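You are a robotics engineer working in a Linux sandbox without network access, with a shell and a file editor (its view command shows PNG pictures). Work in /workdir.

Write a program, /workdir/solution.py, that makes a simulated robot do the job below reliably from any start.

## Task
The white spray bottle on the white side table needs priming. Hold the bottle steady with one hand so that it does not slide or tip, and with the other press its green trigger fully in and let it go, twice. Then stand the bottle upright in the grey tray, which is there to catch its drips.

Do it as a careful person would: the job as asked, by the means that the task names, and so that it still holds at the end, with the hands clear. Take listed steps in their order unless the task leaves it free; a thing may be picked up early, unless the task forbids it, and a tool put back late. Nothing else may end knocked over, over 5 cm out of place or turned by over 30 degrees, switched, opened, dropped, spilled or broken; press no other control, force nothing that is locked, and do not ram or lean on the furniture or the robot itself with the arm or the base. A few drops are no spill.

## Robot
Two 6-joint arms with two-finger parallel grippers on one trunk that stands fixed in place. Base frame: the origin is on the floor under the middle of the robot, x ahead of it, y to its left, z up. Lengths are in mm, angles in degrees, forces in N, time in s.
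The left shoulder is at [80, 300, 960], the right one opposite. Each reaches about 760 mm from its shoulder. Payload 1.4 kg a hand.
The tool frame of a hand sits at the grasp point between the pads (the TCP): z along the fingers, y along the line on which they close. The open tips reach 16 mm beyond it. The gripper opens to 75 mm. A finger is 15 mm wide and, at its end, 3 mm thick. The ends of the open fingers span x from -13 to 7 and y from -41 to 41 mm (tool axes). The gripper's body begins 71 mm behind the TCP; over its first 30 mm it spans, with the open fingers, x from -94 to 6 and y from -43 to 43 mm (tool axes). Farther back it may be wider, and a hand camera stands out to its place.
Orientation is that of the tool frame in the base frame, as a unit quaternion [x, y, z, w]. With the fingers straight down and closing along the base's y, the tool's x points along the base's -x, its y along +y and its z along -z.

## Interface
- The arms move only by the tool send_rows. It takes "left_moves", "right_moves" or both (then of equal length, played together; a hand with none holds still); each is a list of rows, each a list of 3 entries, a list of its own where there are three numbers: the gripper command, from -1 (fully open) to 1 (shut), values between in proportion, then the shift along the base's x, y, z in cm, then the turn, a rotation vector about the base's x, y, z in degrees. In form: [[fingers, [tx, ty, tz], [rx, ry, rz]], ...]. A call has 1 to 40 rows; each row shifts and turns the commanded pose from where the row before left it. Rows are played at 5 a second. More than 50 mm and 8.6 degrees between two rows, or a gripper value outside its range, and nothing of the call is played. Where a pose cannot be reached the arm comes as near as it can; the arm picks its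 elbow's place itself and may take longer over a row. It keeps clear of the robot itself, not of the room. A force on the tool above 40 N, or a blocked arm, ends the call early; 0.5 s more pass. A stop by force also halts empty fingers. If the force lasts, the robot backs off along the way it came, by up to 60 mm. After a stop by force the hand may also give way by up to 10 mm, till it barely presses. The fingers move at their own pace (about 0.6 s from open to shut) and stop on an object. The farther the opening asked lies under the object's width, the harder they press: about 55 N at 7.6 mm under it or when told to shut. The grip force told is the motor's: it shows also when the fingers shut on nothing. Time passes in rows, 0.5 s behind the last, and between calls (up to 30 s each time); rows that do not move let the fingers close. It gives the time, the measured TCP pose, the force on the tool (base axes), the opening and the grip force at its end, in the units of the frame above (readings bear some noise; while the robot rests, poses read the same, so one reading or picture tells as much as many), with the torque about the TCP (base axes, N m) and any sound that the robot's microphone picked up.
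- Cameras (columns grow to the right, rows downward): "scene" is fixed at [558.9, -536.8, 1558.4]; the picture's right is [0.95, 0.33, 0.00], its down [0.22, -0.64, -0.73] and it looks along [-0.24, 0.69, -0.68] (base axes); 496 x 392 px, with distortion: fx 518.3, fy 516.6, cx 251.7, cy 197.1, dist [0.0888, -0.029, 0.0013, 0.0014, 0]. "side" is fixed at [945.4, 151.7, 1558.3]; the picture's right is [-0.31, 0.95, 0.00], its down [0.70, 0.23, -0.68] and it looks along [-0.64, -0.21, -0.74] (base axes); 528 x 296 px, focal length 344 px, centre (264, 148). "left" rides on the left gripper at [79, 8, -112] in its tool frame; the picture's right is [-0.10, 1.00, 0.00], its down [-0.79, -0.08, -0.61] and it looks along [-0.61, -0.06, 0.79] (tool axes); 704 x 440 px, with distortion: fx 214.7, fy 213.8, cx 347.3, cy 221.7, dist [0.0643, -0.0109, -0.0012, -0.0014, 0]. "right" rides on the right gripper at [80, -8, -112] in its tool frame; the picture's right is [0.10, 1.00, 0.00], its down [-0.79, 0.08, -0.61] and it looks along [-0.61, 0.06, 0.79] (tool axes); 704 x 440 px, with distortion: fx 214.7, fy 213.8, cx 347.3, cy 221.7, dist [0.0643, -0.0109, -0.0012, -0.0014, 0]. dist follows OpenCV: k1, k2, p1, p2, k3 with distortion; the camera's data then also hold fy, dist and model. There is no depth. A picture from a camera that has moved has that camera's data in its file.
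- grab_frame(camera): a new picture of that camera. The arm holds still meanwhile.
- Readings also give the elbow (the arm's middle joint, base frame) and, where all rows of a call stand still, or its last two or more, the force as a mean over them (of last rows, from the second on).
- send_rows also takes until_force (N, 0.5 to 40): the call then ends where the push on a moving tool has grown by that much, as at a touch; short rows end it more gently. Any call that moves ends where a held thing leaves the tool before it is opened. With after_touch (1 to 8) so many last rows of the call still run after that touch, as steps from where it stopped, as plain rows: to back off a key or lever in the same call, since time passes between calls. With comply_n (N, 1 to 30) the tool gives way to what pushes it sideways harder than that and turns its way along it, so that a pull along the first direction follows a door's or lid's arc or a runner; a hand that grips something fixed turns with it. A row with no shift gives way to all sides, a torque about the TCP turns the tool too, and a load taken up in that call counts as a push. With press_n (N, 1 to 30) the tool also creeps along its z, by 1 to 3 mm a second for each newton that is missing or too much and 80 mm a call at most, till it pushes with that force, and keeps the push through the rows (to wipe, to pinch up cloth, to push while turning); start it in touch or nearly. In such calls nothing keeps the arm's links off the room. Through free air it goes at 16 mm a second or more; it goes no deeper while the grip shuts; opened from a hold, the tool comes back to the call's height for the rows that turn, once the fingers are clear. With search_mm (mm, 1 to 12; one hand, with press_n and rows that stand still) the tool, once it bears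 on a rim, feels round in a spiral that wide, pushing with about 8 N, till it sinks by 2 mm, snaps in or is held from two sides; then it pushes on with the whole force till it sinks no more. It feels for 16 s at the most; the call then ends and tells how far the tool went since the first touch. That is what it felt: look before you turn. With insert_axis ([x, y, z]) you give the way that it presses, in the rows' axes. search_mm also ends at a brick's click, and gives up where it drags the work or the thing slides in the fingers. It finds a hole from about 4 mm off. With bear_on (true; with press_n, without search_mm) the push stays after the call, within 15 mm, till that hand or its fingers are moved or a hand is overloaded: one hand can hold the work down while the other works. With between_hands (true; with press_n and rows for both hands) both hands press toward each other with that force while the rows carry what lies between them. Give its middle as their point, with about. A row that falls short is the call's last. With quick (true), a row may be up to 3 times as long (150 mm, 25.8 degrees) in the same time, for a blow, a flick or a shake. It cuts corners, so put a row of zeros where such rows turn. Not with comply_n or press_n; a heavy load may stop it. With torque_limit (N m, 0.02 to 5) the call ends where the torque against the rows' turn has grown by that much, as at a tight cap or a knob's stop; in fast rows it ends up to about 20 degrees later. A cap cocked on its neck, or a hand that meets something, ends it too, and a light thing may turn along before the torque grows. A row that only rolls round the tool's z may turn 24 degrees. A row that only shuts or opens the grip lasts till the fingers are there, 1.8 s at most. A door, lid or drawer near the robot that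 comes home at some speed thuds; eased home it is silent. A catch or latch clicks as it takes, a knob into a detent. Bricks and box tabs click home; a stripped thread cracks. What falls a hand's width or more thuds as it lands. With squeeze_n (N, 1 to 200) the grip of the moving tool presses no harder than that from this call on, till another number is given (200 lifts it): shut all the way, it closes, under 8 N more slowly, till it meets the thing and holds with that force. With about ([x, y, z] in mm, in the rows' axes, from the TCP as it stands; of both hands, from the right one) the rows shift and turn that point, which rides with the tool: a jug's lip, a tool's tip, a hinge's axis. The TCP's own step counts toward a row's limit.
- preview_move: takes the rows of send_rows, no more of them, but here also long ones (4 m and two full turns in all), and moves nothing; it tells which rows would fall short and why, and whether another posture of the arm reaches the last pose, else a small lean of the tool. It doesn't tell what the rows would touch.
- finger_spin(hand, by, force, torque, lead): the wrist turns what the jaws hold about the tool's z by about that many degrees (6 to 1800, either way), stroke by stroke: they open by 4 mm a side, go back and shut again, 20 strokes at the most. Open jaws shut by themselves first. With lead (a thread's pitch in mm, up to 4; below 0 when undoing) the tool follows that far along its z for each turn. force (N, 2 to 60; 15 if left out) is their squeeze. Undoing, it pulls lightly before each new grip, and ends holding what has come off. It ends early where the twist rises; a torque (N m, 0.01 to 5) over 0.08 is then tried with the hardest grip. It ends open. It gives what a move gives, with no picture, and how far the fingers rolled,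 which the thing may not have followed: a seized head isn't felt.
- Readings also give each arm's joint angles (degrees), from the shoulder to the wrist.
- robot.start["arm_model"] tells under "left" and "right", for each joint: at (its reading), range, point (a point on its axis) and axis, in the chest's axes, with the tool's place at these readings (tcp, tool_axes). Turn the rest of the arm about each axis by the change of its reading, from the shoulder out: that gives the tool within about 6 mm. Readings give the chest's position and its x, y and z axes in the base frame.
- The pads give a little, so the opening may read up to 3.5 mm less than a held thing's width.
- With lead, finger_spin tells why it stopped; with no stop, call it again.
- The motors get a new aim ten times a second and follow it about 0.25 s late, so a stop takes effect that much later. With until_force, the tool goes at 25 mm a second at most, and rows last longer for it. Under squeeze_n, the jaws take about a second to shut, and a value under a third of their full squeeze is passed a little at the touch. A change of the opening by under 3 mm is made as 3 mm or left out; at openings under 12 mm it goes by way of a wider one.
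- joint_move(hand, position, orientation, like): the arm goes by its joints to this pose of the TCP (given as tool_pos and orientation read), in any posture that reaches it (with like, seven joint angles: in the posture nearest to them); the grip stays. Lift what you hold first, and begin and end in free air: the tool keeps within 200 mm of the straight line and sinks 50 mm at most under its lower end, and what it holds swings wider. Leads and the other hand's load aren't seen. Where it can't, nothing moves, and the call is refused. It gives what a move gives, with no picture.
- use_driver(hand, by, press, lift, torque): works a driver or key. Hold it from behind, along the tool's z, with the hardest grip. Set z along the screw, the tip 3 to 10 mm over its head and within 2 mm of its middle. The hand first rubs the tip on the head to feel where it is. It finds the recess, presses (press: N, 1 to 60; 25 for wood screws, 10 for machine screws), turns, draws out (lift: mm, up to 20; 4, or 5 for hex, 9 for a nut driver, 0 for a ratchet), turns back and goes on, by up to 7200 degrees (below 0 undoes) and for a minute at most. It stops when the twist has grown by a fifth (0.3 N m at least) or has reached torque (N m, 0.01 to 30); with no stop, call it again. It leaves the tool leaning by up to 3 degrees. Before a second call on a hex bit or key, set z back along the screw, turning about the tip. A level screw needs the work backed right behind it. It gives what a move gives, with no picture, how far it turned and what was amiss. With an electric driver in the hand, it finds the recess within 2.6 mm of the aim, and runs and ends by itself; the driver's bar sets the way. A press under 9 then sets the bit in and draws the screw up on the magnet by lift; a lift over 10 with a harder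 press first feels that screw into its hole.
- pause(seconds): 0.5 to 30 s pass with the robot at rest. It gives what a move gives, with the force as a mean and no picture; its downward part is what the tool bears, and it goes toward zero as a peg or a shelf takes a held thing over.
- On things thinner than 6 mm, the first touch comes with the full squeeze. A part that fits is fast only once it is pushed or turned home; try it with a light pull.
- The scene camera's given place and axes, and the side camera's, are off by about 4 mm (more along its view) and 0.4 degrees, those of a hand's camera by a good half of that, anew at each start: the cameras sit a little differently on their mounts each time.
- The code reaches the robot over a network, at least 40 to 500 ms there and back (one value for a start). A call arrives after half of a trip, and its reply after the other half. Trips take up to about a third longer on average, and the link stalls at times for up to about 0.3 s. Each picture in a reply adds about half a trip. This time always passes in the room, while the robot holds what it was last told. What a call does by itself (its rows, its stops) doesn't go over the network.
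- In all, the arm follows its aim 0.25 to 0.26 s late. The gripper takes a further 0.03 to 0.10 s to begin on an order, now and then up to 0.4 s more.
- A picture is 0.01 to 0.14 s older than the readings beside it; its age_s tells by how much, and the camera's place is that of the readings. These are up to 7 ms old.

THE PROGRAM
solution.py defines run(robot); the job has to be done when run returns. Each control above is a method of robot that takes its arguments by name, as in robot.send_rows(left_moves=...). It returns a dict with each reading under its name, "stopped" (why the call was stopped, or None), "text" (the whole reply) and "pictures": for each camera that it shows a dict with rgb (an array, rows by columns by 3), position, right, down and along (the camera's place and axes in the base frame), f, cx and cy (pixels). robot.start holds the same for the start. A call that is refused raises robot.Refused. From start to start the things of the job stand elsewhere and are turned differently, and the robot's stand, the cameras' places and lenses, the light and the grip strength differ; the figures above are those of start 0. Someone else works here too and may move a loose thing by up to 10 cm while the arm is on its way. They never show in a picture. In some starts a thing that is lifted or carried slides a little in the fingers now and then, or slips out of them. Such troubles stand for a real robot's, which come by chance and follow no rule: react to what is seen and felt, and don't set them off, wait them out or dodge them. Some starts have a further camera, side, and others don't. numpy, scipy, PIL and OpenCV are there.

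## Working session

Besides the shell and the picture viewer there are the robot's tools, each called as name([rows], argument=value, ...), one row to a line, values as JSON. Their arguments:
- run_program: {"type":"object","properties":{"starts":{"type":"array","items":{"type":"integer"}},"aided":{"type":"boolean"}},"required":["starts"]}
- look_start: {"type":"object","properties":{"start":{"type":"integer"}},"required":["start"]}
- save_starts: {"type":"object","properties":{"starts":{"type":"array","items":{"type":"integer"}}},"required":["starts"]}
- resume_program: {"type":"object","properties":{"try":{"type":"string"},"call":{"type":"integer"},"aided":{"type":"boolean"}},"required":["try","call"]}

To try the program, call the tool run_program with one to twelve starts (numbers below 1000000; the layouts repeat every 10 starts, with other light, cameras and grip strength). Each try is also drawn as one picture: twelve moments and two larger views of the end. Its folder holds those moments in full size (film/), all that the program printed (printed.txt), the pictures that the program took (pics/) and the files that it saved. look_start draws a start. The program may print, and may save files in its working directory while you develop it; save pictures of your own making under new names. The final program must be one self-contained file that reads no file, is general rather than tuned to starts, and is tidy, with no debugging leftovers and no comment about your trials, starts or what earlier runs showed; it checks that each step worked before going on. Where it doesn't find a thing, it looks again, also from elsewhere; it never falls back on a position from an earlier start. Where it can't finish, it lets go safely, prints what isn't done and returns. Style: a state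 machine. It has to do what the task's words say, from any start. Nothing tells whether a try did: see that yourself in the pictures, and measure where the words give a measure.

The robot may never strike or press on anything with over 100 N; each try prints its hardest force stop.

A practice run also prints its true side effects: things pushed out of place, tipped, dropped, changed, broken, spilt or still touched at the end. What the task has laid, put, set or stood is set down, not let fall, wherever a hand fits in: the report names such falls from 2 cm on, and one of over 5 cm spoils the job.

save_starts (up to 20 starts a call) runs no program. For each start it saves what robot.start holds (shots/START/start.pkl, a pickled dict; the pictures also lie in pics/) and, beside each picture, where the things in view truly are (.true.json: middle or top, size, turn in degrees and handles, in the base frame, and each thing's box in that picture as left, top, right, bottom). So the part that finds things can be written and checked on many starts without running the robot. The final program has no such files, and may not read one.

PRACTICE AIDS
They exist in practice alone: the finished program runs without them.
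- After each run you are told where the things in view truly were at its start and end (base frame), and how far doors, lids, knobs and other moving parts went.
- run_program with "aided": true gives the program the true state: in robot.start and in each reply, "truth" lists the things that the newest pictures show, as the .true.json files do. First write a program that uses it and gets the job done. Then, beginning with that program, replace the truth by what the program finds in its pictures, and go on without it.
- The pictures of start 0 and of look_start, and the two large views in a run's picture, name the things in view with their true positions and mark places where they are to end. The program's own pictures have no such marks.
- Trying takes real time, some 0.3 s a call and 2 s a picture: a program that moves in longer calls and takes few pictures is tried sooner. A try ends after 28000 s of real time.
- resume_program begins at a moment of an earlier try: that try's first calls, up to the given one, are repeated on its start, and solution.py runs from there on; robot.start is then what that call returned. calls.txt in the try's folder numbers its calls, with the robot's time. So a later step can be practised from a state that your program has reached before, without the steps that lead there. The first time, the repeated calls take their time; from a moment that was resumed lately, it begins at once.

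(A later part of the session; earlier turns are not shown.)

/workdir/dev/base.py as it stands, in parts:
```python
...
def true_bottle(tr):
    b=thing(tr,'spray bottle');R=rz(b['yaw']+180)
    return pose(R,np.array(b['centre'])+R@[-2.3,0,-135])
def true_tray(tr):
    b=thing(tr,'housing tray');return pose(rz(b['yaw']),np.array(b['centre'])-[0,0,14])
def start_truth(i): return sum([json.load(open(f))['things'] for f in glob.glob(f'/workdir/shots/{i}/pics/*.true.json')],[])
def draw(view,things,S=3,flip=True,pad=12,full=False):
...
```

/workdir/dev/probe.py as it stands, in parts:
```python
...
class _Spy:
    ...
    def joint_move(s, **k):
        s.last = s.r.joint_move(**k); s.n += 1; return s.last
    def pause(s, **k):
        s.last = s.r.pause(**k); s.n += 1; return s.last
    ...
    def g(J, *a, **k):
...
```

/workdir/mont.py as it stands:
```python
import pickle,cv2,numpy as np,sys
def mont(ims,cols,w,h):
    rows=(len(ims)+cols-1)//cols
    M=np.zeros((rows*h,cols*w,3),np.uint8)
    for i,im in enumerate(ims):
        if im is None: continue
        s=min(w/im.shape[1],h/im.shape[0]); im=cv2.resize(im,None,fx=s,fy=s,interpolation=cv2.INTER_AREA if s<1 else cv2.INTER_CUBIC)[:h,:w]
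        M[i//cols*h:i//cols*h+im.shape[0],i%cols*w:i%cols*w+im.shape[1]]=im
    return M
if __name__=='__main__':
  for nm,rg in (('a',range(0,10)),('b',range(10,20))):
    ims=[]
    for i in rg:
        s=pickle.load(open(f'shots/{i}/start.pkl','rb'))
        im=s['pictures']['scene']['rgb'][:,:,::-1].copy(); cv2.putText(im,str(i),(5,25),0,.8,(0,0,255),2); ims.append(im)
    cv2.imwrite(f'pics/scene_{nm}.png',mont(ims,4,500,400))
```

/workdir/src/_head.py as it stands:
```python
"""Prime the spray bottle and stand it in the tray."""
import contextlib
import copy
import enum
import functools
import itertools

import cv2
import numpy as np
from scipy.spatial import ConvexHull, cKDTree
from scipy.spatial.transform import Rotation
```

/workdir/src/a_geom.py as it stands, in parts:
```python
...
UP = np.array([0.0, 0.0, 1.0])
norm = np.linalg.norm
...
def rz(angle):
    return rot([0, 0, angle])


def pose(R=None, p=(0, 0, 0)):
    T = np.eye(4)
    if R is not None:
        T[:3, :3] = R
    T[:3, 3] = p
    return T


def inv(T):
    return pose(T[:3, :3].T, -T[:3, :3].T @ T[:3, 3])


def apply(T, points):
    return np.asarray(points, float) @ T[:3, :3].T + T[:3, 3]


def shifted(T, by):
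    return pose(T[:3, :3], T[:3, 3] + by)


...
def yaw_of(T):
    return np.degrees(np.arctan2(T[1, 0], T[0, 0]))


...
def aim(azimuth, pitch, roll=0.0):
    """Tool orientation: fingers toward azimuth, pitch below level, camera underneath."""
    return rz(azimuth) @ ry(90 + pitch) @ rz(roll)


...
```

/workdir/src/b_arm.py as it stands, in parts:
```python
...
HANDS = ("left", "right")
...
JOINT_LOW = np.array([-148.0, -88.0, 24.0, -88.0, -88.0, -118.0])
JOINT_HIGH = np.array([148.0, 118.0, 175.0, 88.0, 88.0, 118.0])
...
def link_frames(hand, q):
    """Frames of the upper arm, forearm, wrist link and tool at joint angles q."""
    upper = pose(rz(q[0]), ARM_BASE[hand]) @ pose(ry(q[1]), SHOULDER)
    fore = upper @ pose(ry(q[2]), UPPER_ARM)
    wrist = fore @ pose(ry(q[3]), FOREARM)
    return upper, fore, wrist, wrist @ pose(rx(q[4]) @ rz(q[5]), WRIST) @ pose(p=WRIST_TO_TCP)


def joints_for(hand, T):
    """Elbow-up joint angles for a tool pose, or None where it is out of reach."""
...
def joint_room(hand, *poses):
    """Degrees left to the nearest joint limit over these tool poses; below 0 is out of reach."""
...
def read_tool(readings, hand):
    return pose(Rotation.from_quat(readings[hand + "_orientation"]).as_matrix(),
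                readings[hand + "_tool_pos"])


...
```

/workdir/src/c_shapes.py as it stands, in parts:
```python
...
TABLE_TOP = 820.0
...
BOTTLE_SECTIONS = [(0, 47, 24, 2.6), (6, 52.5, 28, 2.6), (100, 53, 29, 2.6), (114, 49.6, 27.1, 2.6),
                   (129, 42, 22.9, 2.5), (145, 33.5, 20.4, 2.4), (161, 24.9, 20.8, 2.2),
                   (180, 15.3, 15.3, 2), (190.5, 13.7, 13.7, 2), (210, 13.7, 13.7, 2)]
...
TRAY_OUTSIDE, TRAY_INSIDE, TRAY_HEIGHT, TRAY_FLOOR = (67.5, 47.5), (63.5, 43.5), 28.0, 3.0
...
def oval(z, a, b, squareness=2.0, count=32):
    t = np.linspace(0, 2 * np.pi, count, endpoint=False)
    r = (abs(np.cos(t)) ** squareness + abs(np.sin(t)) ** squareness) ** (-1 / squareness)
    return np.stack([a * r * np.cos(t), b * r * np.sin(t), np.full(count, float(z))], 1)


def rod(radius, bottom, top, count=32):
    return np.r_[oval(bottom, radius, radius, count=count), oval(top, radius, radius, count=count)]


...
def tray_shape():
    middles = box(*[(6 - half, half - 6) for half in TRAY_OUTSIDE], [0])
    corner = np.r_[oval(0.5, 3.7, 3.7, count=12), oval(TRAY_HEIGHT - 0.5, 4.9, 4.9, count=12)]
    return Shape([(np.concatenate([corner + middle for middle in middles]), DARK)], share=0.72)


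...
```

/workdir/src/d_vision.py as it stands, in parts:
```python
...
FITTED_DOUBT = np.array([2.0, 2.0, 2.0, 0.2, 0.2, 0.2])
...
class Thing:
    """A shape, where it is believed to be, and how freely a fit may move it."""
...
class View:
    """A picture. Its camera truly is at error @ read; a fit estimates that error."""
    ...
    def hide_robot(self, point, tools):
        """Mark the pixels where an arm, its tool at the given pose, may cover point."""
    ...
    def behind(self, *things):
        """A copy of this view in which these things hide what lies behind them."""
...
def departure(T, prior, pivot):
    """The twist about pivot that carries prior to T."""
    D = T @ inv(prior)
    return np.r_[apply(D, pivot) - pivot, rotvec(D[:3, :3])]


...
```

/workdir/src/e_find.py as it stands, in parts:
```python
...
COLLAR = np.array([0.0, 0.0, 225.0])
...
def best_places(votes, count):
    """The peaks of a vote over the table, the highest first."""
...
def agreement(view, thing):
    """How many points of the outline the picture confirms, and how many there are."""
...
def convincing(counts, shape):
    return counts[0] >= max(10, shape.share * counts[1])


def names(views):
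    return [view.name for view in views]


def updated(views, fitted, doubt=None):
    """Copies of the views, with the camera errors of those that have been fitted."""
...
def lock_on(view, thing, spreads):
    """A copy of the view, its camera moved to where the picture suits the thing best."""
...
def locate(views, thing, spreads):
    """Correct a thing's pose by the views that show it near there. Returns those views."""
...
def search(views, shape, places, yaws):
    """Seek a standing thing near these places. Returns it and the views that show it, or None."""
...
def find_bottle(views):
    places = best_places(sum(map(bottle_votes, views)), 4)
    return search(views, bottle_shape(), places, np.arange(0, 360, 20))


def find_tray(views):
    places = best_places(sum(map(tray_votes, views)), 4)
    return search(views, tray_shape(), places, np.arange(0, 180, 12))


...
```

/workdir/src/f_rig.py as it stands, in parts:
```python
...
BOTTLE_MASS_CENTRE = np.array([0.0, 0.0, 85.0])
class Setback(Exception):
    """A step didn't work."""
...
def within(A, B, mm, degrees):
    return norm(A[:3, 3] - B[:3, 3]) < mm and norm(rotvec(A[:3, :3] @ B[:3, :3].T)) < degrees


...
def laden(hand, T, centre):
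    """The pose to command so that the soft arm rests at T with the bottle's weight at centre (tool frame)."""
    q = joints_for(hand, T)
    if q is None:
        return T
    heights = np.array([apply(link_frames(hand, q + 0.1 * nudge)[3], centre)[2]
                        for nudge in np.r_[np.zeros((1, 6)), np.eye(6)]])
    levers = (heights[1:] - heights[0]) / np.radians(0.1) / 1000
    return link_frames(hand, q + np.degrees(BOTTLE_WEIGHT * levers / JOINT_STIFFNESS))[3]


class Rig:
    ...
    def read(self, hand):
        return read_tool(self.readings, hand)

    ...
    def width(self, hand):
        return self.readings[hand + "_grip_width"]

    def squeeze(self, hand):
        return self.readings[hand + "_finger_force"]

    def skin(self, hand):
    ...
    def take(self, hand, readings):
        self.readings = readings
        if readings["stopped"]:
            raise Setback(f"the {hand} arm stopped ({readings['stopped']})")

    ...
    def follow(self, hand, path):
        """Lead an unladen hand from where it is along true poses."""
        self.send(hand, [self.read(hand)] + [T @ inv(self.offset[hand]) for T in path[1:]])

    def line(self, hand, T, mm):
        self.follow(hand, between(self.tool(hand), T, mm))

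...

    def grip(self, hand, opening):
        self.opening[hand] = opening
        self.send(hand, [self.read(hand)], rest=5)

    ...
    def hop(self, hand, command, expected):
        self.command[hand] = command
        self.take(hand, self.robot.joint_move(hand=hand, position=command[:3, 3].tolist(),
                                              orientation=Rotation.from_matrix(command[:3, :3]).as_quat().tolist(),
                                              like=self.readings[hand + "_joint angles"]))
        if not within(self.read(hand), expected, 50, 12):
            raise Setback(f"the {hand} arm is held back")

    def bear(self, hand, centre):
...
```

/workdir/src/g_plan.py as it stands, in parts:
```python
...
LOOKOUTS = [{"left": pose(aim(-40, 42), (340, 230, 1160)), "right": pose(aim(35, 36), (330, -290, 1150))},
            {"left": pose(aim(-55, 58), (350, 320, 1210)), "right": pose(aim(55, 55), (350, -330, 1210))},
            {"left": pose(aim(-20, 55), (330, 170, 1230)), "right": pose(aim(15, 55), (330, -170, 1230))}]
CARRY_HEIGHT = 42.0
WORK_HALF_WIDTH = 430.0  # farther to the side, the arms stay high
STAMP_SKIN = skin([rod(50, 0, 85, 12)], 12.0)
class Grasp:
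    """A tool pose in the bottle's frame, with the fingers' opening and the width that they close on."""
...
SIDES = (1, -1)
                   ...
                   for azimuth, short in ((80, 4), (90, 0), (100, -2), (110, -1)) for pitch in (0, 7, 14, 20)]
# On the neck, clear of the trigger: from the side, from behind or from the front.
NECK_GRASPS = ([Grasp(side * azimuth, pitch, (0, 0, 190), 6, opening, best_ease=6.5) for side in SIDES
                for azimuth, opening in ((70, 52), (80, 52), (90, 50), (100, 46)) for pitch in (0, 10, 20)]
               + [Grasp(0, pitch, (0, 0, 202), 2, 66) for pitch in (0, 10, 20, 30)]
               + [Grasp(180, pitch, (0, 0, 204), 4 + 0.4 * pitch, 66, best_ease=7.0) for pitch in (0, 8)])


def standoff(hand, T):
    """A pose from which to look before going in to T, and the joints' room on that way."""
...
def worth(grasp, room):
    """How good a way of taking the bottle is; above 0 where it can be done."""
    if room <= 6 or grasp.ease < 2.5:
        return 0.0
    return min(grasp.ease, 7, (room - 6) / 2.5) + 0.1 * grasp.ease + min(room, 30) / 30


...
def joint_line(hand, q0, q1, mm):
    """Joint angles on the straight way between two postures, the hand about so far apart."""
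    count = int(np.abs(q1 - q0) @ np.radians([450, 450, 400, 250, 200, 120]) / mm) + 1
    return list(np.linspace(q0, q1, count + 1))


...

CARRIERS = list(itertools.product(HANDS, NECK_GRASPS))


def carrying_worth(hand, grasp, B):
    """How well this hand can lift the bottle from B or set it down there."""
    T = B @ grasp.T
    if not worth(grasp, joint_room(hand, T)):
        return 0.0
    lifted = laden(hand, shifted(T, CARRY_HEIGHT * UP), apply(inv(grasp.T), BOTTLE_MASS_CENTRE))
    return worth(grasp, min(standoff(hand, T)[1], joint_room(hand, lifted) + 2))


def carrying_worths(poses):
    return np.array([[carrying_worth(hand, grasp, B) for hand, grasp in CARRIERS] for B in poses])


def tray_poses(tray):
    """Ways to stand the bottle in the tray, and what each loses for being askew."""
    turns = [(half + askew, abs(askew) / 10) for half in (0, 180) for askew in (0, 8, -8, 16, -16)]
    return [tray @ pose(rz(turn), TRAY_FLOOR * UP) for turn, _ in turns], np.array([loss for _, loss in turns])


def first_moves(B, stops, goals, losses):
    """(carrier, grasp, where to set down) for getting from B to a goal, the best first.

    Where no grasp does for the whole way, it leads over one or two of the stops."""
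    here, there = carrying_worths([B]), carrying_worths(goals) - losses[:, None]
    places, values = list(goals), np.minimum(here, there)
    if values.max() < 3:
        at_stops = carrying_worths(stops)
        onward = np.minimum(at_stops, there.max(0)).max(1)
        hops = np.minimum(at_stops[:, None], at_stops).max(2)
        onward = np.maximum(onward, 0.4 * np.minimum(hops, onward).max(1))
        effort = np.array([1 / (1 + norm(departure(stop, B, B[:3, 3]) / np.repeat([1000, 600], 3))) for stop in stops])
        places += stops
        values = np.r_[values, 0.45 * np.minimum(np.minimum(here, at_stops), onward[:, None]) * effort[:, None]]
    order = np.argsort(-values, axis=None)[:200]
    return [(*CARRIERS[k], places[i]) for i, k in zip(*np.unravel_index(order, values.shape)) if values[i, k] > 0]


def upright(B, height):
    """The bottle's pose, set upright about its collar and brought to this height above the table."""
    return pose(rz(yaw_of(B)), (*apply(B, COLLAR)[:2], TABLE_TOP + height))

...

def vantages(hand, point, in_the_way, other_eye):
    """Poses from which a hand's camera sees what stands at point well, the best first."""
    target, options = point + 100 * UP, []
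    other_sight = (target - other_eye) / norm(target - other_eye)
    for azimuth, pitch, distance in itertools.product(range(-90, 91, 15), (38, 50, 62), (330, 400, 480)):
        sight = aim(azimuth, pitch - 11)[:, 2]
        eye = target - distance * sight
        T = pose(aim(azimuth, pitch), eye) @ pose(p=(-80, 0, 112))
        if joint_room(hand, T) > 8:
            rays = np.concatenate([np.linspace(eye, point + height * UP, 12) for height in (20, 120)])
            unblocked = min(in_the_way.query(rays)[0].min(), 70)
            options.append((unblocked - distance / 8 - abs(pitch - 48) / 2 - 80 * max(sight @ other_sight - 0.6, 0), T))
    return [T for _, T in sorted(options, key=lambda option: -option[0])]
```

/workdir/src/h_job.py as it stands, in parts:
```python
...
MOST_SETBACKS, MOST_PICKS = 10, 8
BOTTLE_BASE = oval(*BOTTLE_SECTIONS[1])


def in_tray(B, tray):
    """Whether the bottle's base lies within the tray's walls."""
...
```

```bash
cd /workdir; cat dev/p2.py; cat > dev/p3.py <<'E'
exec(open('/workdir/dev/base.py').read())
G=[Grasp(0,p,(0,0,202),2,66) for p in (-10,0,10,20,30,40)]+[Grasp(180,p,(0,0,204),4+0.4*max(p,0),66,best_ease=7.) for p in (-10,0,8,16)]
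N=[f'0/{p}' for p in (-10,0,10,20,30,40)]+[f'180/{p}' for p in (-10,0,8,16)]
print([round(g.ease,1) for g in G])
def room(h,g,B):
    T=B@g.T
    if joint_room(h,T)<0: return joint_room(h,T)
    return min(standoff(h,T)[1],joint_room(h,laden(h,shifted(T,42*UP),apply(inv(g.T),BOTTLE_MASS_CENTRE)))+2)
for i in range(10):
    tr=start_truth(i);B=true_bottle(tr);Y=true_tray(tr)
    print('==',i,B[:2,3],round(yaw_of(B)),Y[:2,3],round(yaw_of(Y)))
    for h in HANDS:
        print('  pick',h[0],[(n,round(room(h,g,B))) for n,g in zip(N,G) if room(h,g,B)>4])
        for a in (0,8,-8,16,-16,22,-22):
            l=[(n,round(r)) for n,g in zip(N,G) for half in (0,180) for r in [room(h,g,Y@pose(rz(half+a),3*UP))] if r>4]
            if l:
                print('  put ',h[0],a,l)
                if max(x[1] for x in l)>18: break
E
python dev/p3.py
```

```text
exec(open('/workdir/dev/base.py').read())
def desc(g): return f'az{yaw_of(g.T@pose(ry(-90))):.0f} p{np.degrees(np.arcsin(-g.T[2,2])):.0f} w{g.width} e{g.ease:.1f}'
class R: pass
class Fake:
    Refused=KeyError
    def __init__(s,st): s.start=st
def job(i):
    J=Job(Fake(pickle.load(open(f'shots/{i}/start.pkl','rb'))));tr=start_truth(i)
    J.bottle=Thing(bottle_shape(),true_bottle(tr));J.tray=Thing(tray_shape(),true_tray(tr));J.stamp=np.r_[thing(tr,'rubber stamp')['centre'][:2],820]
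    return J
if __name__=='__main__':
  for i in range(10):
    J=job(i);t=time.time()
    H,hold,pinch=J.priming_plan();t1=time.time()-t
    h,g,D=J.carrying_plan(*tray_poses(J.tray.T));J.in_hand=inv(g.T);J.goal=D
    t2=time.time()-t-t1
    J.travel=lambda w,T:print('   watcher',T[:3,3],round(yaw_of(T@pose(ry(-90)))),round(np.degrees(np.arcsin(-T[2,2]))))
    print(i,H,desc(hold),desc(pinch),'| carry',h,desc(g),D[:3,3],round(wrap(yaw_of(D)-yaw_of(J.tray.T),180)),round(wrap(yaw_of(D)-yaw_of(J.bottle.T))),round(carrying_worth(h,g,J.bottle.T),1),round(carrying_worth(h,g,D),1),round(t1,1),round(t2,1))
    J.post_watcher(h)
[9.0, 9.0, 9.0, 9.0, 9.0, np.float64(7.2), 7.0, 7.0, 7.0, np.float64(6.0)]
== 0 [ 416.  -117.1] 29 [575. 103.] -50
  pick l []
  put  l 0 [('0/-10', 9), ('0/0', 36), ('0/10', 39), ('0/20', 45), ('0/30', 45), ('0/40', 22), ('180/-10', 9), ('180/0', 35), ('180/8', 37), ('180/16', 41)]
  pick r [('0/0', 9), ('0/10', 21), ('0/20', 35), ('0/30', 49), ('0/40', 39)]
== 1 [ 393.8 -132.3] -17 [436. 220.] -90
  pick l [('0/-10', 6), ('0/0', 26), ('0/10', 30), ('0/20', 37), ('0/30', 43), ('0/40', 19)]
  pick r [('0/10', 11), ('0/20', 17), ('0/30', 14), ('0/40', 5)]
  put  r 0 [('0/-10', 18), ('0/0', 32), ('0/10', 35), ('0/20', 12), ('180/-10', 18), ('180/0', 32), ('180/8', 33), ('180/16', 27)]
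== 2 [ 538.7 -108.4] 11 [692.  35.] 34
  pick l [('0/-10', 11), ('0/0', 15), ('0/10', 17)]
  put  l -8 [('0/-10', 13), ('180/-10', 14)]
  put  l -16 [('0/-10', 24), ('0/0', 20), ('180/-10', 24), ('180/0', 21)]
  pick r [('0/-10', 7), ('0/0', 26), ('0/10', 40), ('0/20', 54), ('0/30', 63), ('0/40', 42)]
  put  r 0 [('0/-10', 27), ('0/0', 33), ('0/10', 15), ('180/-10', 27), ('180/0', 34), ('180/8', 23)]
== 3 [479.4   1.9] -126 [711. 109.] -31
  pick l []
  put  l 0 [('0/-10', 23), ('0/0', 46), ('0/10', 35), ('0/20', 10), ('180/-10', 23), ('180/0', 46), ('180/8', 40), ('180/16', 27)]
  pick r [('180/-10', 7), ('180/0', 30), ('180/8', 41), ('180/16', 50)]
== 4 [415.9 -94. ] -26 [585.  37.] 108
  pick l [('0/-10', 7), ('0/0', 36), ('0/10', 48), ('0/20', 53), ('0/30', 57), ('0/40', 36)]
  put  l 0 [('0/-10', 8), ('0/0', 17), ('0/10', 21), ('0/20', 29), ('180/-10', 8), ('180/0', 16), ('180/8', 19), ('180/16', 25)]
  pick r []
  put  r -16 [('0/0', 6), ('180/0', 6)]
  put  r -22 [('0/-10', 8), ('0/0', 13), ('0/10', 16), ('180/-10', 8), ('180/0', 12), ('180/8', 15)]
== 5 [445.4 -95.2] -127 [601. -83.] 42
  pick l []
  put  l -22 [('0/-10', 15), ('180/-10', 15)]
  pick r [('180/0', 22), ('180/8', 31), ('180/16', 36)]
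  put  r 0 [('0/-10', 13), ('0/0', 39), ('0/10', 55), ('0/20', 56), ('0/30', 38), ('0/40', 7), ('180/-10', 13), ('180/0', 39), ('180/8', 53), ('180/16', 56)]
== 6 [420.7 -92.5] -139 [671. 127.] 92
  pick l []
  put  l 16 [('0/-10', 8), ('0/0', 10), ('180/-10', 7), ('180/0', 10)]
  put  l 22 [('0/-10', 14), ('0/0', 17), ('0/10', 16), ('180/-10', 14), ('180/0', 16), ('180/8', 17)]
  pick r [('180/0', 12), ('180/8', 22), ('180/16', 32)]
== 7 [ 355.8 -113.4] -15 [440.  47.] 154
  pick l [('0/0', 17), ('0/10', 22), ('0/20', 31), ('0/30', 36), ('0/40', 16)]
  put  l 0 [('0/-10', 7), ('0/0', 18), ('0/10', 30), ('0/20', 43), ('0/30', 58), ('0/40', 41), ('180/-10', 8), ('180/0', 18), ('180/8', 27), ('180/16', 37)]
  pick r [('0/20', 5)]
  put  r 16 [('0/0', 8), ('0/10', 13), ('0/20', 16), ('180/0', 8), ('180/8', 11), ('180/16', 16)]
  put  r 22 [('0/0', 15), ('0/10', 16), ('0/20', 26), ('0/30', 20), ('180/0', 14), ('180/8', 17), ('180/16', 21)]
== 8 [412.8 -45.2] -20 [627. -29.] 59
  pick l [('0/0', 31), ('0/10', 41), ('0/20', 47), ('0/30', 54), ('0/40', 35)]
  pick r [('0/10', 4)]
  put  r 0 [('0/-10', 16), ('0/0', 35), ('0/10', 37), ('0/20', 26), ('180/-10', 17), ('180/0', 34), ('180/8', 36), ('180/16', 37)]
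== 9 [478.2 -33.5] -167 [702. -47.] 49
  pick l [('180/0', 10), ('180/8', 13), ('180/16', 19)]
  pick r [('180/-10', 5), ('180/0', 28), ('180/8', 37), ('180/16', 47)]
  put  r 0 [('0/-10', 25), ('0/0', 34), ('0/10', 17), ('180/-10', 25), ('180/0', 35), ('180/8', 24)]
```

```bash
cd /workdir; cat >> dev/base.py <<'E'

def load(run): return pickle.load(open(f'/workdir/runs/{run}/log.pkl','rb'))
def logged_view(e,point=None,learnt=True):
    p=dict(e['pic']);p['rgb']=cv2.imdecode(p['jpg'],1);v=View(e['cam'],p,e['r'])
    T={h:read_tool(e['r'],h)@(e['offset'][h] if learnt else np.eye(4)) for h in HANDS}
    if v.name in HANDS: v.error=T[v.name]@inv(v.tool)
    elif learnt and v.name in e['camerr']: v.error,v.doubt=e['camerr'][v.name],FITTED_DOUBT
    v.hide_robot(np.array([560,0,TABLE_TOP]) if point is None else point,T);return v
def groups(L):
    G=[]
    for e in L:
        if G and e['n']==G[-1][-1]['n']+1 and e['cam'] not in [x['cam'] for x in G[-1]]: G[-1].append(e)
        else: G.append([e])
    return G
def fitw(ims,h=300): return np.hstack([cv2.resize(i,None,fx=h/i.shape[0],fy=h/i.shape[0],interpolation=cv2.INTER_AREA) for i in ims])
def stack(rows):
    w=max(r.shape[1] for r in rows);return np.vstack([np.pad(r,((0,0),(0,w-r.shape[1]),(0,0))) for r in rows])
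E
cat > dev/t4.py <<'E'
exec(open('/workdir/dev/base.py').read())
rows=[]
for run in ('015_start2','015_start3'):
    g=[g for g in groups(load(run)) if g[0]['state']=='survey'][2]
    tr=sum([e['truth'] for e in g],[]);vs=[logged_view(e) for e in g]
    b,kept=find_bottle(vs);print(run,g[0]['n'],b.T[:3,3],yaw_of(b.T),names(kept),true_bottle(tr)[:3,3],true_tray(tr)[:3,3],yaw_of(true_tray(tr)))
    v2=[v.behind(b) for v in updated(vs,kept)]
    t=Thing(tray_shape(),g[0]['tray']);print(t.T[:3,3],[agreement(v,t) for v in v2])
    print([lock_on(v,t,[0,32])[0] for v in v2])
    k=locate(v2,t,[0,32]);print(names(k),t.T[:3,3],yaw_of(t.T),[agreement(v,t) for v in k])
    print(best_places(sum(map(tray_votes,v2)),4))
    rows.append(fitw([draw(v,[b,t],S=4) for v in updated(vs,kept)],450))
cv2.imwrite('pics/t4.png',stack(rows))
E
python dev/t4.py
```

```text
Traceback (most recent call last):
  File "/workdir/dev/t4.py", line 6, in <module>
    b,kept=find_bottle(vs);print(run,g[0]['n'],b.T[:3,3],yaw_of(b.T),names(kept),true_bottle(tr)[:3,3],true_tray(tr)[:3,3],yaw_of(true_tray(tr)))
                                                                                                       ~~~~~~~~~^^^^
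  File "<string>", line 10, in true_tray
  File "<string>", line 5, in thing
IndexError: list index out of range
```

View /workdir/pics/t4.png

```text
The path /workdir/pics/t4.png does not exist. Please provide a valid path.
```

```bash
cd /workdir; sed -i 's/tr=sum(\[e\[.truth.\] for e in g\],\[\])/tr=sum([e["truth"] for e in g],[])+start_truth(int(run[-1]))/' dev/t4.py; python dev/t4.py
```

```text
015_start2 188 [694.   34.8 820.1] 34.710520904508314 ['scene', 'side', 'left', 'right'] [694.1  34.7 823. ] [692.  35. 820.] 34.00000000000001
[693.9  37.5 819.7] [array([30., 42.]), array([24., 29.]), array([24., 37.]), array([22., 35.])]
[array([38., 40.]), array([23., 27.]), array([40., 40.]), array([37., 38.])]
['scene', 'side', 'left', 'right'] [692.6  36.  819.6] 34.270476416157834 [array([40., 42.]), array([22., 27.]), array([40., 40.]), array([37., 38.])]
[array([726., 200., 820.]), array([334., 264., 820.]), array([374., 144., 820.]), array([ 678., -248.,  820.])]
015_start3 201 [710.3 109.6 819.9] -49.135566496492174 ['scene', 'side', 'left'] [709.5 108.8 823. ] [711. 109. 820.] -31.0
[709.8 108.5 820. ] [array([29., 31.]), array([16., 19.]), array([31., 41.]), array([22., 22.])]
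[array([28., 30.]), array([16., 18.]), array([34., 42.]), array([24., 24.])]
['scene', 'side', 'left', 'right'] [709.9 109.  820. ] 147.44736966776068 [array([30., 31.]), array([15., 17.]), array([37., 42.]), array([22., 23.])]
[array([710., 328., 820.]), array([374., 120., 820.]), array([ 686., -248.,  820.]), array([366., 320., 820.])]
```

View /workdir/pics/t4.png

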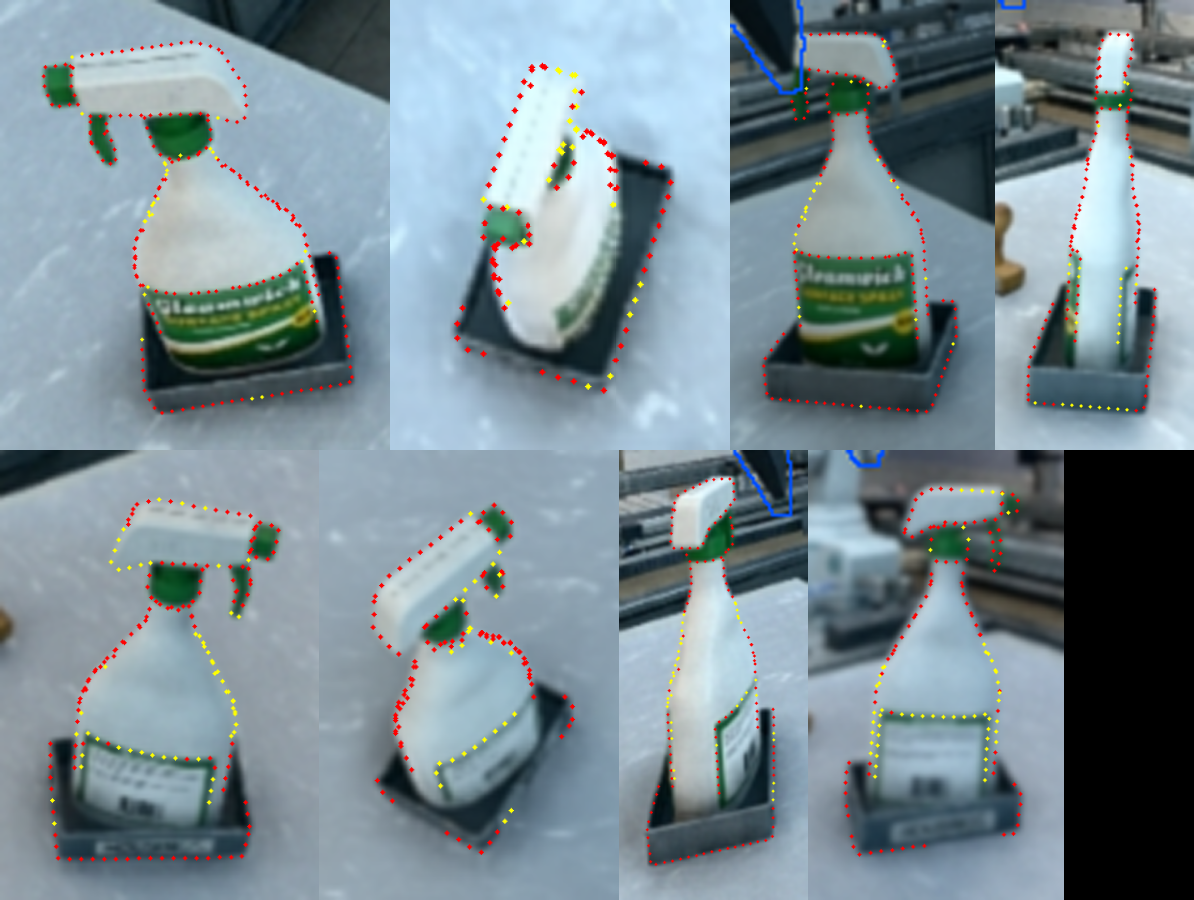

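```bash
cd /workdir; python - <<'E'
exec(open('dev/base.py').read())
for az,p,pos in [(55,50,(320,330,1140)),(60,55,(320,330,1130)),(55,45,(330,330,1150)),(15,50,(330,150,1140)),(15,45,(330,170,1150)),(10,60,(330,170,1130)),(20,40,(300,200,1200)),(30,60,(320,250,1130)),(0,35,(330,170,1200))]:
    T=pose(aim(-az,p),pos);print(az,p,pos,joints_for('left',T),round(joint_room('left',T)))
E
grep -E "bring|watch" runs/015_start2/printed.txt | cut -c1-190 | head -20
```

```text
55 50 (320, 330, 1140) [ 22.4  -0.9  69.7 100.8  38.9  73.8] -13
60 55 (320, 330, 1130) [ 19.5   1.2  68.6 102.9  34.3  77.2] -15
55 45 (330, 330, 1150) [ 24.6   1.   67.  101.8  44.1  75.4] -14
15 50 (330, 150, 1140) [-33.3  -9.1  81.1  69.5 -11.7 -14.2] 19
15 45 (330, 170, 1150) [-30.  -14.9  85.8  65.1 -10.5 -10.7] 23
10 60 (330, 170, 1130) [-28.4  -2.3  73.1  80.5  -9.1 -16.1] 8
20 40 (300, 200, 1200) [-24.2 -20.3  78.3  72.1  -3.2  -2.7] 16
30 60 (320, 250, 1130) [-7.1 -9.  78.9 82.1 11.2 20.1] 6
0 35 (330, 170, 1200) [-39.3 -13.4  76.5  69.  -31.2 -25.1] 19
#96 158s   bring [ 539.1 -107.5  862. ] B [ 534.8 -108.3  856.5] 12 t1.1 | true [ 535.8 -106.5  851. ] 12 t2 | r [1.5 0.3 0.3] [1.8 0.4 0.2] w32.6 f51.2
#100 158s   watch tray [693.3  36.8] 34 F[0.3, 1.0, -11.3] B [ 530.9 -106.3  850.7] 13 t2.1 | true [ 535.8 -106.5  851. ] 12 t2 | r [-4.3 -0.1  0.3] [ 2.6 -0.5 -0.4] w32.6 f51.2
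#102 163s   bring [ 539.1 -107.5  862. ] B [ 538.9 -107.   863. ] 12 t0.1 | true [ 539.7 -108.4  864. ] 11 t0 | r [-4.3 -0.1  0.3] [ 2.6 -0.5 -0.4] w32.6 f50.7
#146 205s   bring [692.6  34.3 862. ] B [693.3  34.9 861.8] 34 t0.2 | true [688.3  33.5 858. ] 41 t2 | r [-4.3 -0.1  0.3] [ 2.6 -0.5 -0.4] w32.2 f50.9
#150 205s   watch tray [693.3  36.8] 34 F[-3.7, -2.1, -8.8] B [684.2  36.1 858.9] 40 t1.7 | true [688.3  33.5 858. ] 41 t2 | r [ 2.9 -0.4  0.6] [ 6.4 -0.2  0.3] w32.2 f50.9
#154 212s   bring [692.6  34.3 862. ] B [692.4  34.8 861.6] 33 t0.1 | true [695.1  30.7 860. ] 34 t1 | r [ 2.9 -0.4  0.6] [ 6.4 -0.2  0.3] w32.2 f51.0
#158 212s   watch tray [693.6  36.3] 34 F[-7.9, -5.1, -8.6] B [694.9  31.2 861. ] 34 t0.5 | true [695.1  30.7 860. ] 34 t1 | r [ 2.2 -0.3  1.8] [ 6.4 -0.2  0.3] w32.2 f51.0
#163 219s   bring [693.   33.8 850.8] B [693.6  34.8 849. ] 34 t0.2 | true [691.1  31.7 849. ] 35 t1 | r [ 2.2 -0.3  1.8] [ 6.4 -0.2  0.3] w31.7 f51.3
#167 223s   bring [693.   33.8 834.8] B [692.5  33.  835.7] 34 t0.2 | true [690.1  31.7 836. ] 35 t1 | r [ 2.2 -0.3  1.8] [ 6.4 -0.2  0.3] w31.7 f50.6
#171 226s   bring [693.   33.8 819.8] B [695.6  37.1 823.9] 34 t0.9 | true [691.1  32.7 824. ] 35 t2 | r [ 2.2 -0.3  1.8] [ 6.4 -0.2  0.3] w31.7 f51.0
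#181 232s   watch tray [693.9  37.5] 34 F[2.7, 2.6, -1.5] B [694.   37.2 824.5] 35 t1.8 | true [691.1  32.7 824. ] 35 t2 | r [ 2.2 -1.1  6. ] [ 7.2 -0.3  0.4] w31.7 f50.7
```

```bash
cd /workdir; cp -r src /tmp/src_015; python - <<'E'
import re
def sub(f,a,b,n=1):
    s=open(f).read(); assert s.count(a)>=1,(f,a); open(f,'w').write(s.replace(a,b) if n==0 else s.replace(a,b,n))
# ---- finding
sub('src/e_find.py','''def find_tray(views):
    places = best_places(sum(map(tray_votes, views)), 4)
    return search(views, tray_shape(), places, np.arange(0, 180, 12))
''','''def find_tray(views, expected, bottle):
    """Seek the tray where it is expected, then all over the table and under the bottle."""
    if expected:
        tray = Thing(tray_shape(), expected.T)
        kept = locate(views, tray, [0, 32])
        if len(kept) >= 2 and convincing(sum(agreement(view, tray) for view in kept), tray.shape):
            return tray, kept
    places = best_places(sum(map(tray_votes, views)), 4) + [np.r_[bottle.T[:2, 3], TABLE_TOP]]
    return search(views, tray_shape(), places, np.arange(0, 180, 12))
''')
# ---- rig
sub('src/f_rig.py','''    if q is None:
        return T
    heights''','''    if q is None:
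        return None
    heights''')
sub('src/f_rig.py','''        self.command[hand] = command
        self.take(hand, self.robot.joint_move(''','''        q = joints_for(hand, command)
        if q is None:
            raise Setback(f"the {hand} arm doesn't reach that far")
        command = self.command[hand] = link_frames(hand, np.clip(q, JOINT_LOW, JOINT_HIGH))[3]
        self.take(hand, self.robot.joint_move(''')
sub('src/f_rig.py','''        if not within(self.read(hand), expected, 50, 12):
            raise Setback(f"the {hand} arm is held back")
''','''        if not self.holds(hand):
            raise Setback(f"the bottle has slipped from the {hand} hand")
        if not within(self.read(hand), expected, 45, 12):
            raise Setback(f"the {hand} arm doesn't follow")
''')
sub('src/f_rig.py','''    def squeeze(self, hand):
        return self.readings[hand + "_finger_force"]
''','''    def holds(self, hand):
        return self.width(hand) > 15 and self.readings[hand + "_finger_force"] > 15
''')
sub('src/f_rig.py','''    def grip(self, hand, opening):''','''    def pause(self):
        self.readings = self.robot.pause(seconds=1.5)

    def grip(self, hand, opening):''')
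sub('src/f_rig.py','''    """The pose to command so that the soft arm rests at T with the bottle's weight at centre (tool frame)."""
    q = joints_for(hand, T)
    if q is None:
        return None
''','''    """The pose to command so that the soft arm rests at T with the bottle's weight at centre (tool frame)."""
    q = joints_for(hand, T)
    if q is None:
        raise Setback(f"the {hand} arm doesn't reach that far")
''')
# ---- planning
sub('src/g_plan.py','''            {"left": pose(aim(-55, 58), (350, 320, 1210)), "right": pose(aim(55, 55), (350, -330, 1210))},
            {"left": pose(aim(-20, 55), (330, 170, 1230)), "right": pose(aim(15, 55), (330, -170, 1230))}]
CARRY_HEIGHT = 42.0
''','''            {"left": pose(aim(-15, 48), (330, 150, 1150)), "right": pose(aim(15, 48), (330, -150, 1150))},
            {"left": pose(aim(-35, 30), (330, 370, 1170)), "right": pose(aim(35, 30), (330, -370, 1170))}]
OVER_TABLE, OVER_RIM = 18.0, 41.0  # heights at which the bottle is carried
''')
sub('src/g_plan.py','''# On the neck, clear of the trigger: from the side, from behind or from the front.
NECK_GRASPS = ([Grasp(side * azimuth, pitch, (0, 0, 190), 6, opening, best_ease=6.5) for side in SIDES
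                for azimuth, opening in ((70, 52), (80, 52), (90, 50), (100, 46)) for pitch in (0, 10, 20)]
               + [Grasp(0, pitch, (0, 0, 202), 2, 66) for pitch in (0, 10, 20, 30)]
               + [Grasp(180, pitch, (0, 0, 204), 4 + 0.4 * pitch, 66, best_ease=7.0) for pitch in (0, 8)])
''','''# On the collar, in line with the head: should the bottle slip, the hand springs up past the head.
IN_LINE_GRASPS = ([Grasp(0, pitch, (0, 0, 202), 2, 66) for pitch in (-8, 0, 10, 20, 30)]
                  + [Grasp(180, pitch, (0, 0, 204), 4 + 0.4 * pitch, 66, best_ease=7.0) for pitch in (0, 8)])
# On the neck from the side, for where no hand gets in line.
SIDE_GRASPS = [Grasp(side * azimuth, pitch, (0, 0, 190), 6, opening, best_ease=6.5) for side in SIDES
               for azimuth, opening in ((70, 52), (80, 52), (90, 50), (100, 46)) for pitch in (0, 10, 20)]
''')
s=open('src/g_plan.py').read()
a=s.index('CARRIERS = list(');b=s.index('def vantages(')
s=s[:a]+'''def carrying_worth(hand, grasp, B):
    """How well this hand can lift the bottle from B or set it down there."""
    T = B @ grasp.T
    lifted = shifted(T, OVER_RIM * UP)
    if not worth(grasp, joint_room(hand, T, lifted)):
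        return 0.0
    command = laden(hand, lifted, apply(inv(grasp.T), BOTTLE_MASS_CENTRE))
    return worth(grasp, min(standoff(hand, T)[1], joint_room(hand, command) + 2))


def tray_poses(tray):
    """Ways to stand the bottle in the tray, and what each loses for being askew."""
    turns = list(itertools.product((0, 180), (0, 7, -7, 14, -14, 18, -18, 22, -22)))
    return ([tray @ pose(rz(half + askew), TRAY_FLOOR * UP) for half, askew in turns],
            np.array([(askew / 12) ** 2 for _, askew in turns]))


def first_moves(B, stops, goals, losses, grasps):
    """(carrier, grasp, where to set down) for getting from B to a goal, the best first.

    Where no grasp does for the whole way, it leads over one or two of the stops."""
    def worths(poses):
        return np.array([[carrying_worth(*carrier, T) for carrier in carriers] for T in poses])

    carriers = list(itertools.product(HANDS, grasps))
    here, there = worths([B]), worths(goals) - losses[:, None]
    places, values = list(goals), np.minimum(here, there)
    if values.max() < 3 and stops:
        at_stops = worths(stops)
        onward = np.minimum(at_stops, there.max(0) + 2).max(1) * (at_stops * (there.max(0) > 0)).any(1)
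        hops = np.minimum(at_stops[:, None], at_stops).max(2)
        onward = np.maximum(onward, 0.4 * np.minimum(hops, onward).max(1))
        effort = np.array([1 / (1 + norm(departure(stop, B, B[:3, 3]) / np.repeat([1000, 600], 3))) for stop in stops])
        places += stops
        values = np.r_[values, 0.3 * np.minimum(np.minimum(here, at_stops), onward[:, None]) * effort[:, None]]
    order = np.argsort(-values, axis=None)[:200]
    return [(*carriers[k], places[i]) for i, k in zip(*np.unravel_index(order, values.shape)) if values[i, k] > 0]


def upright(B, height):
    """The bottle's pose, set upright about its collar and brought to this height above the table."""
    return pose(rz(yaw_of(B)), (*apply(B, COLLAR)[:2], TABLE_TOP + height))


def base_margin(B, tray):
    """How far the bottle's base lies within the tray's walls; below 0 by as much as it sticks out."""
    return (TRAY_INSIDE - abs(apply(inv(tray) @ B, BOTTLE_BASE)[:, :2])).min()


def in_tray(B, tray):
    return base_margin(B, tray) > -5


def borne(B, tray):
    """The bottle's pose as it is carried over B's place: low, but above the rim near the tray."""
    beyond = np.maximum(abs(apply(inv(tray) @ upright(B, 0), BOTTLE_BASE)[:, :2]) - TRAY_OUTSIDE, 0)
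    return upright(B, OVER_RIM if norm(beyond, axis=1).min() < 30 else OVER_TABLE)


def carry_path(hand, in_hand, start, goal, tray):
    """Poses of the upright bottle from above start to above goal, or None where the arm can't follow."""
    ends = [joints_for(hand, borne(B, tray) @ inv(in_hand)) for B in (start, goal)]
    if any(q is None for q in ends):
        return None
    fine = [borne(link_frames(hand, q)[3] @ in_hand, tray) for q in joint_line(hand, *ends, 6)]
    path = fine[-1:]
    for B, onward in zip(fine[-2::-1], fine[-1::-1]):
        if not within(B, path[0], 20, 6):
            path.insert(0, onward if onward is not path[0] else B)
    tools, centre = [B @ inv(in_hand) for B in path], apply(in_hand, BOTTLE_MASS_CENTRE)
    return path if joint_room(hand, *tools) > 0 and joint_room(hand, *[laden(hand, T, centre) for T in tools]) > -2 else None


'''+s[b:]
open('src/g_plan.py','w').write(s)
sub('src/c_shapes.py','''def rod(radius''','''BOTTLE_BASE = oval(*BOTTLE_SECTIONS[1])


def rod(radius''')
E
```

```text
(no output)
```

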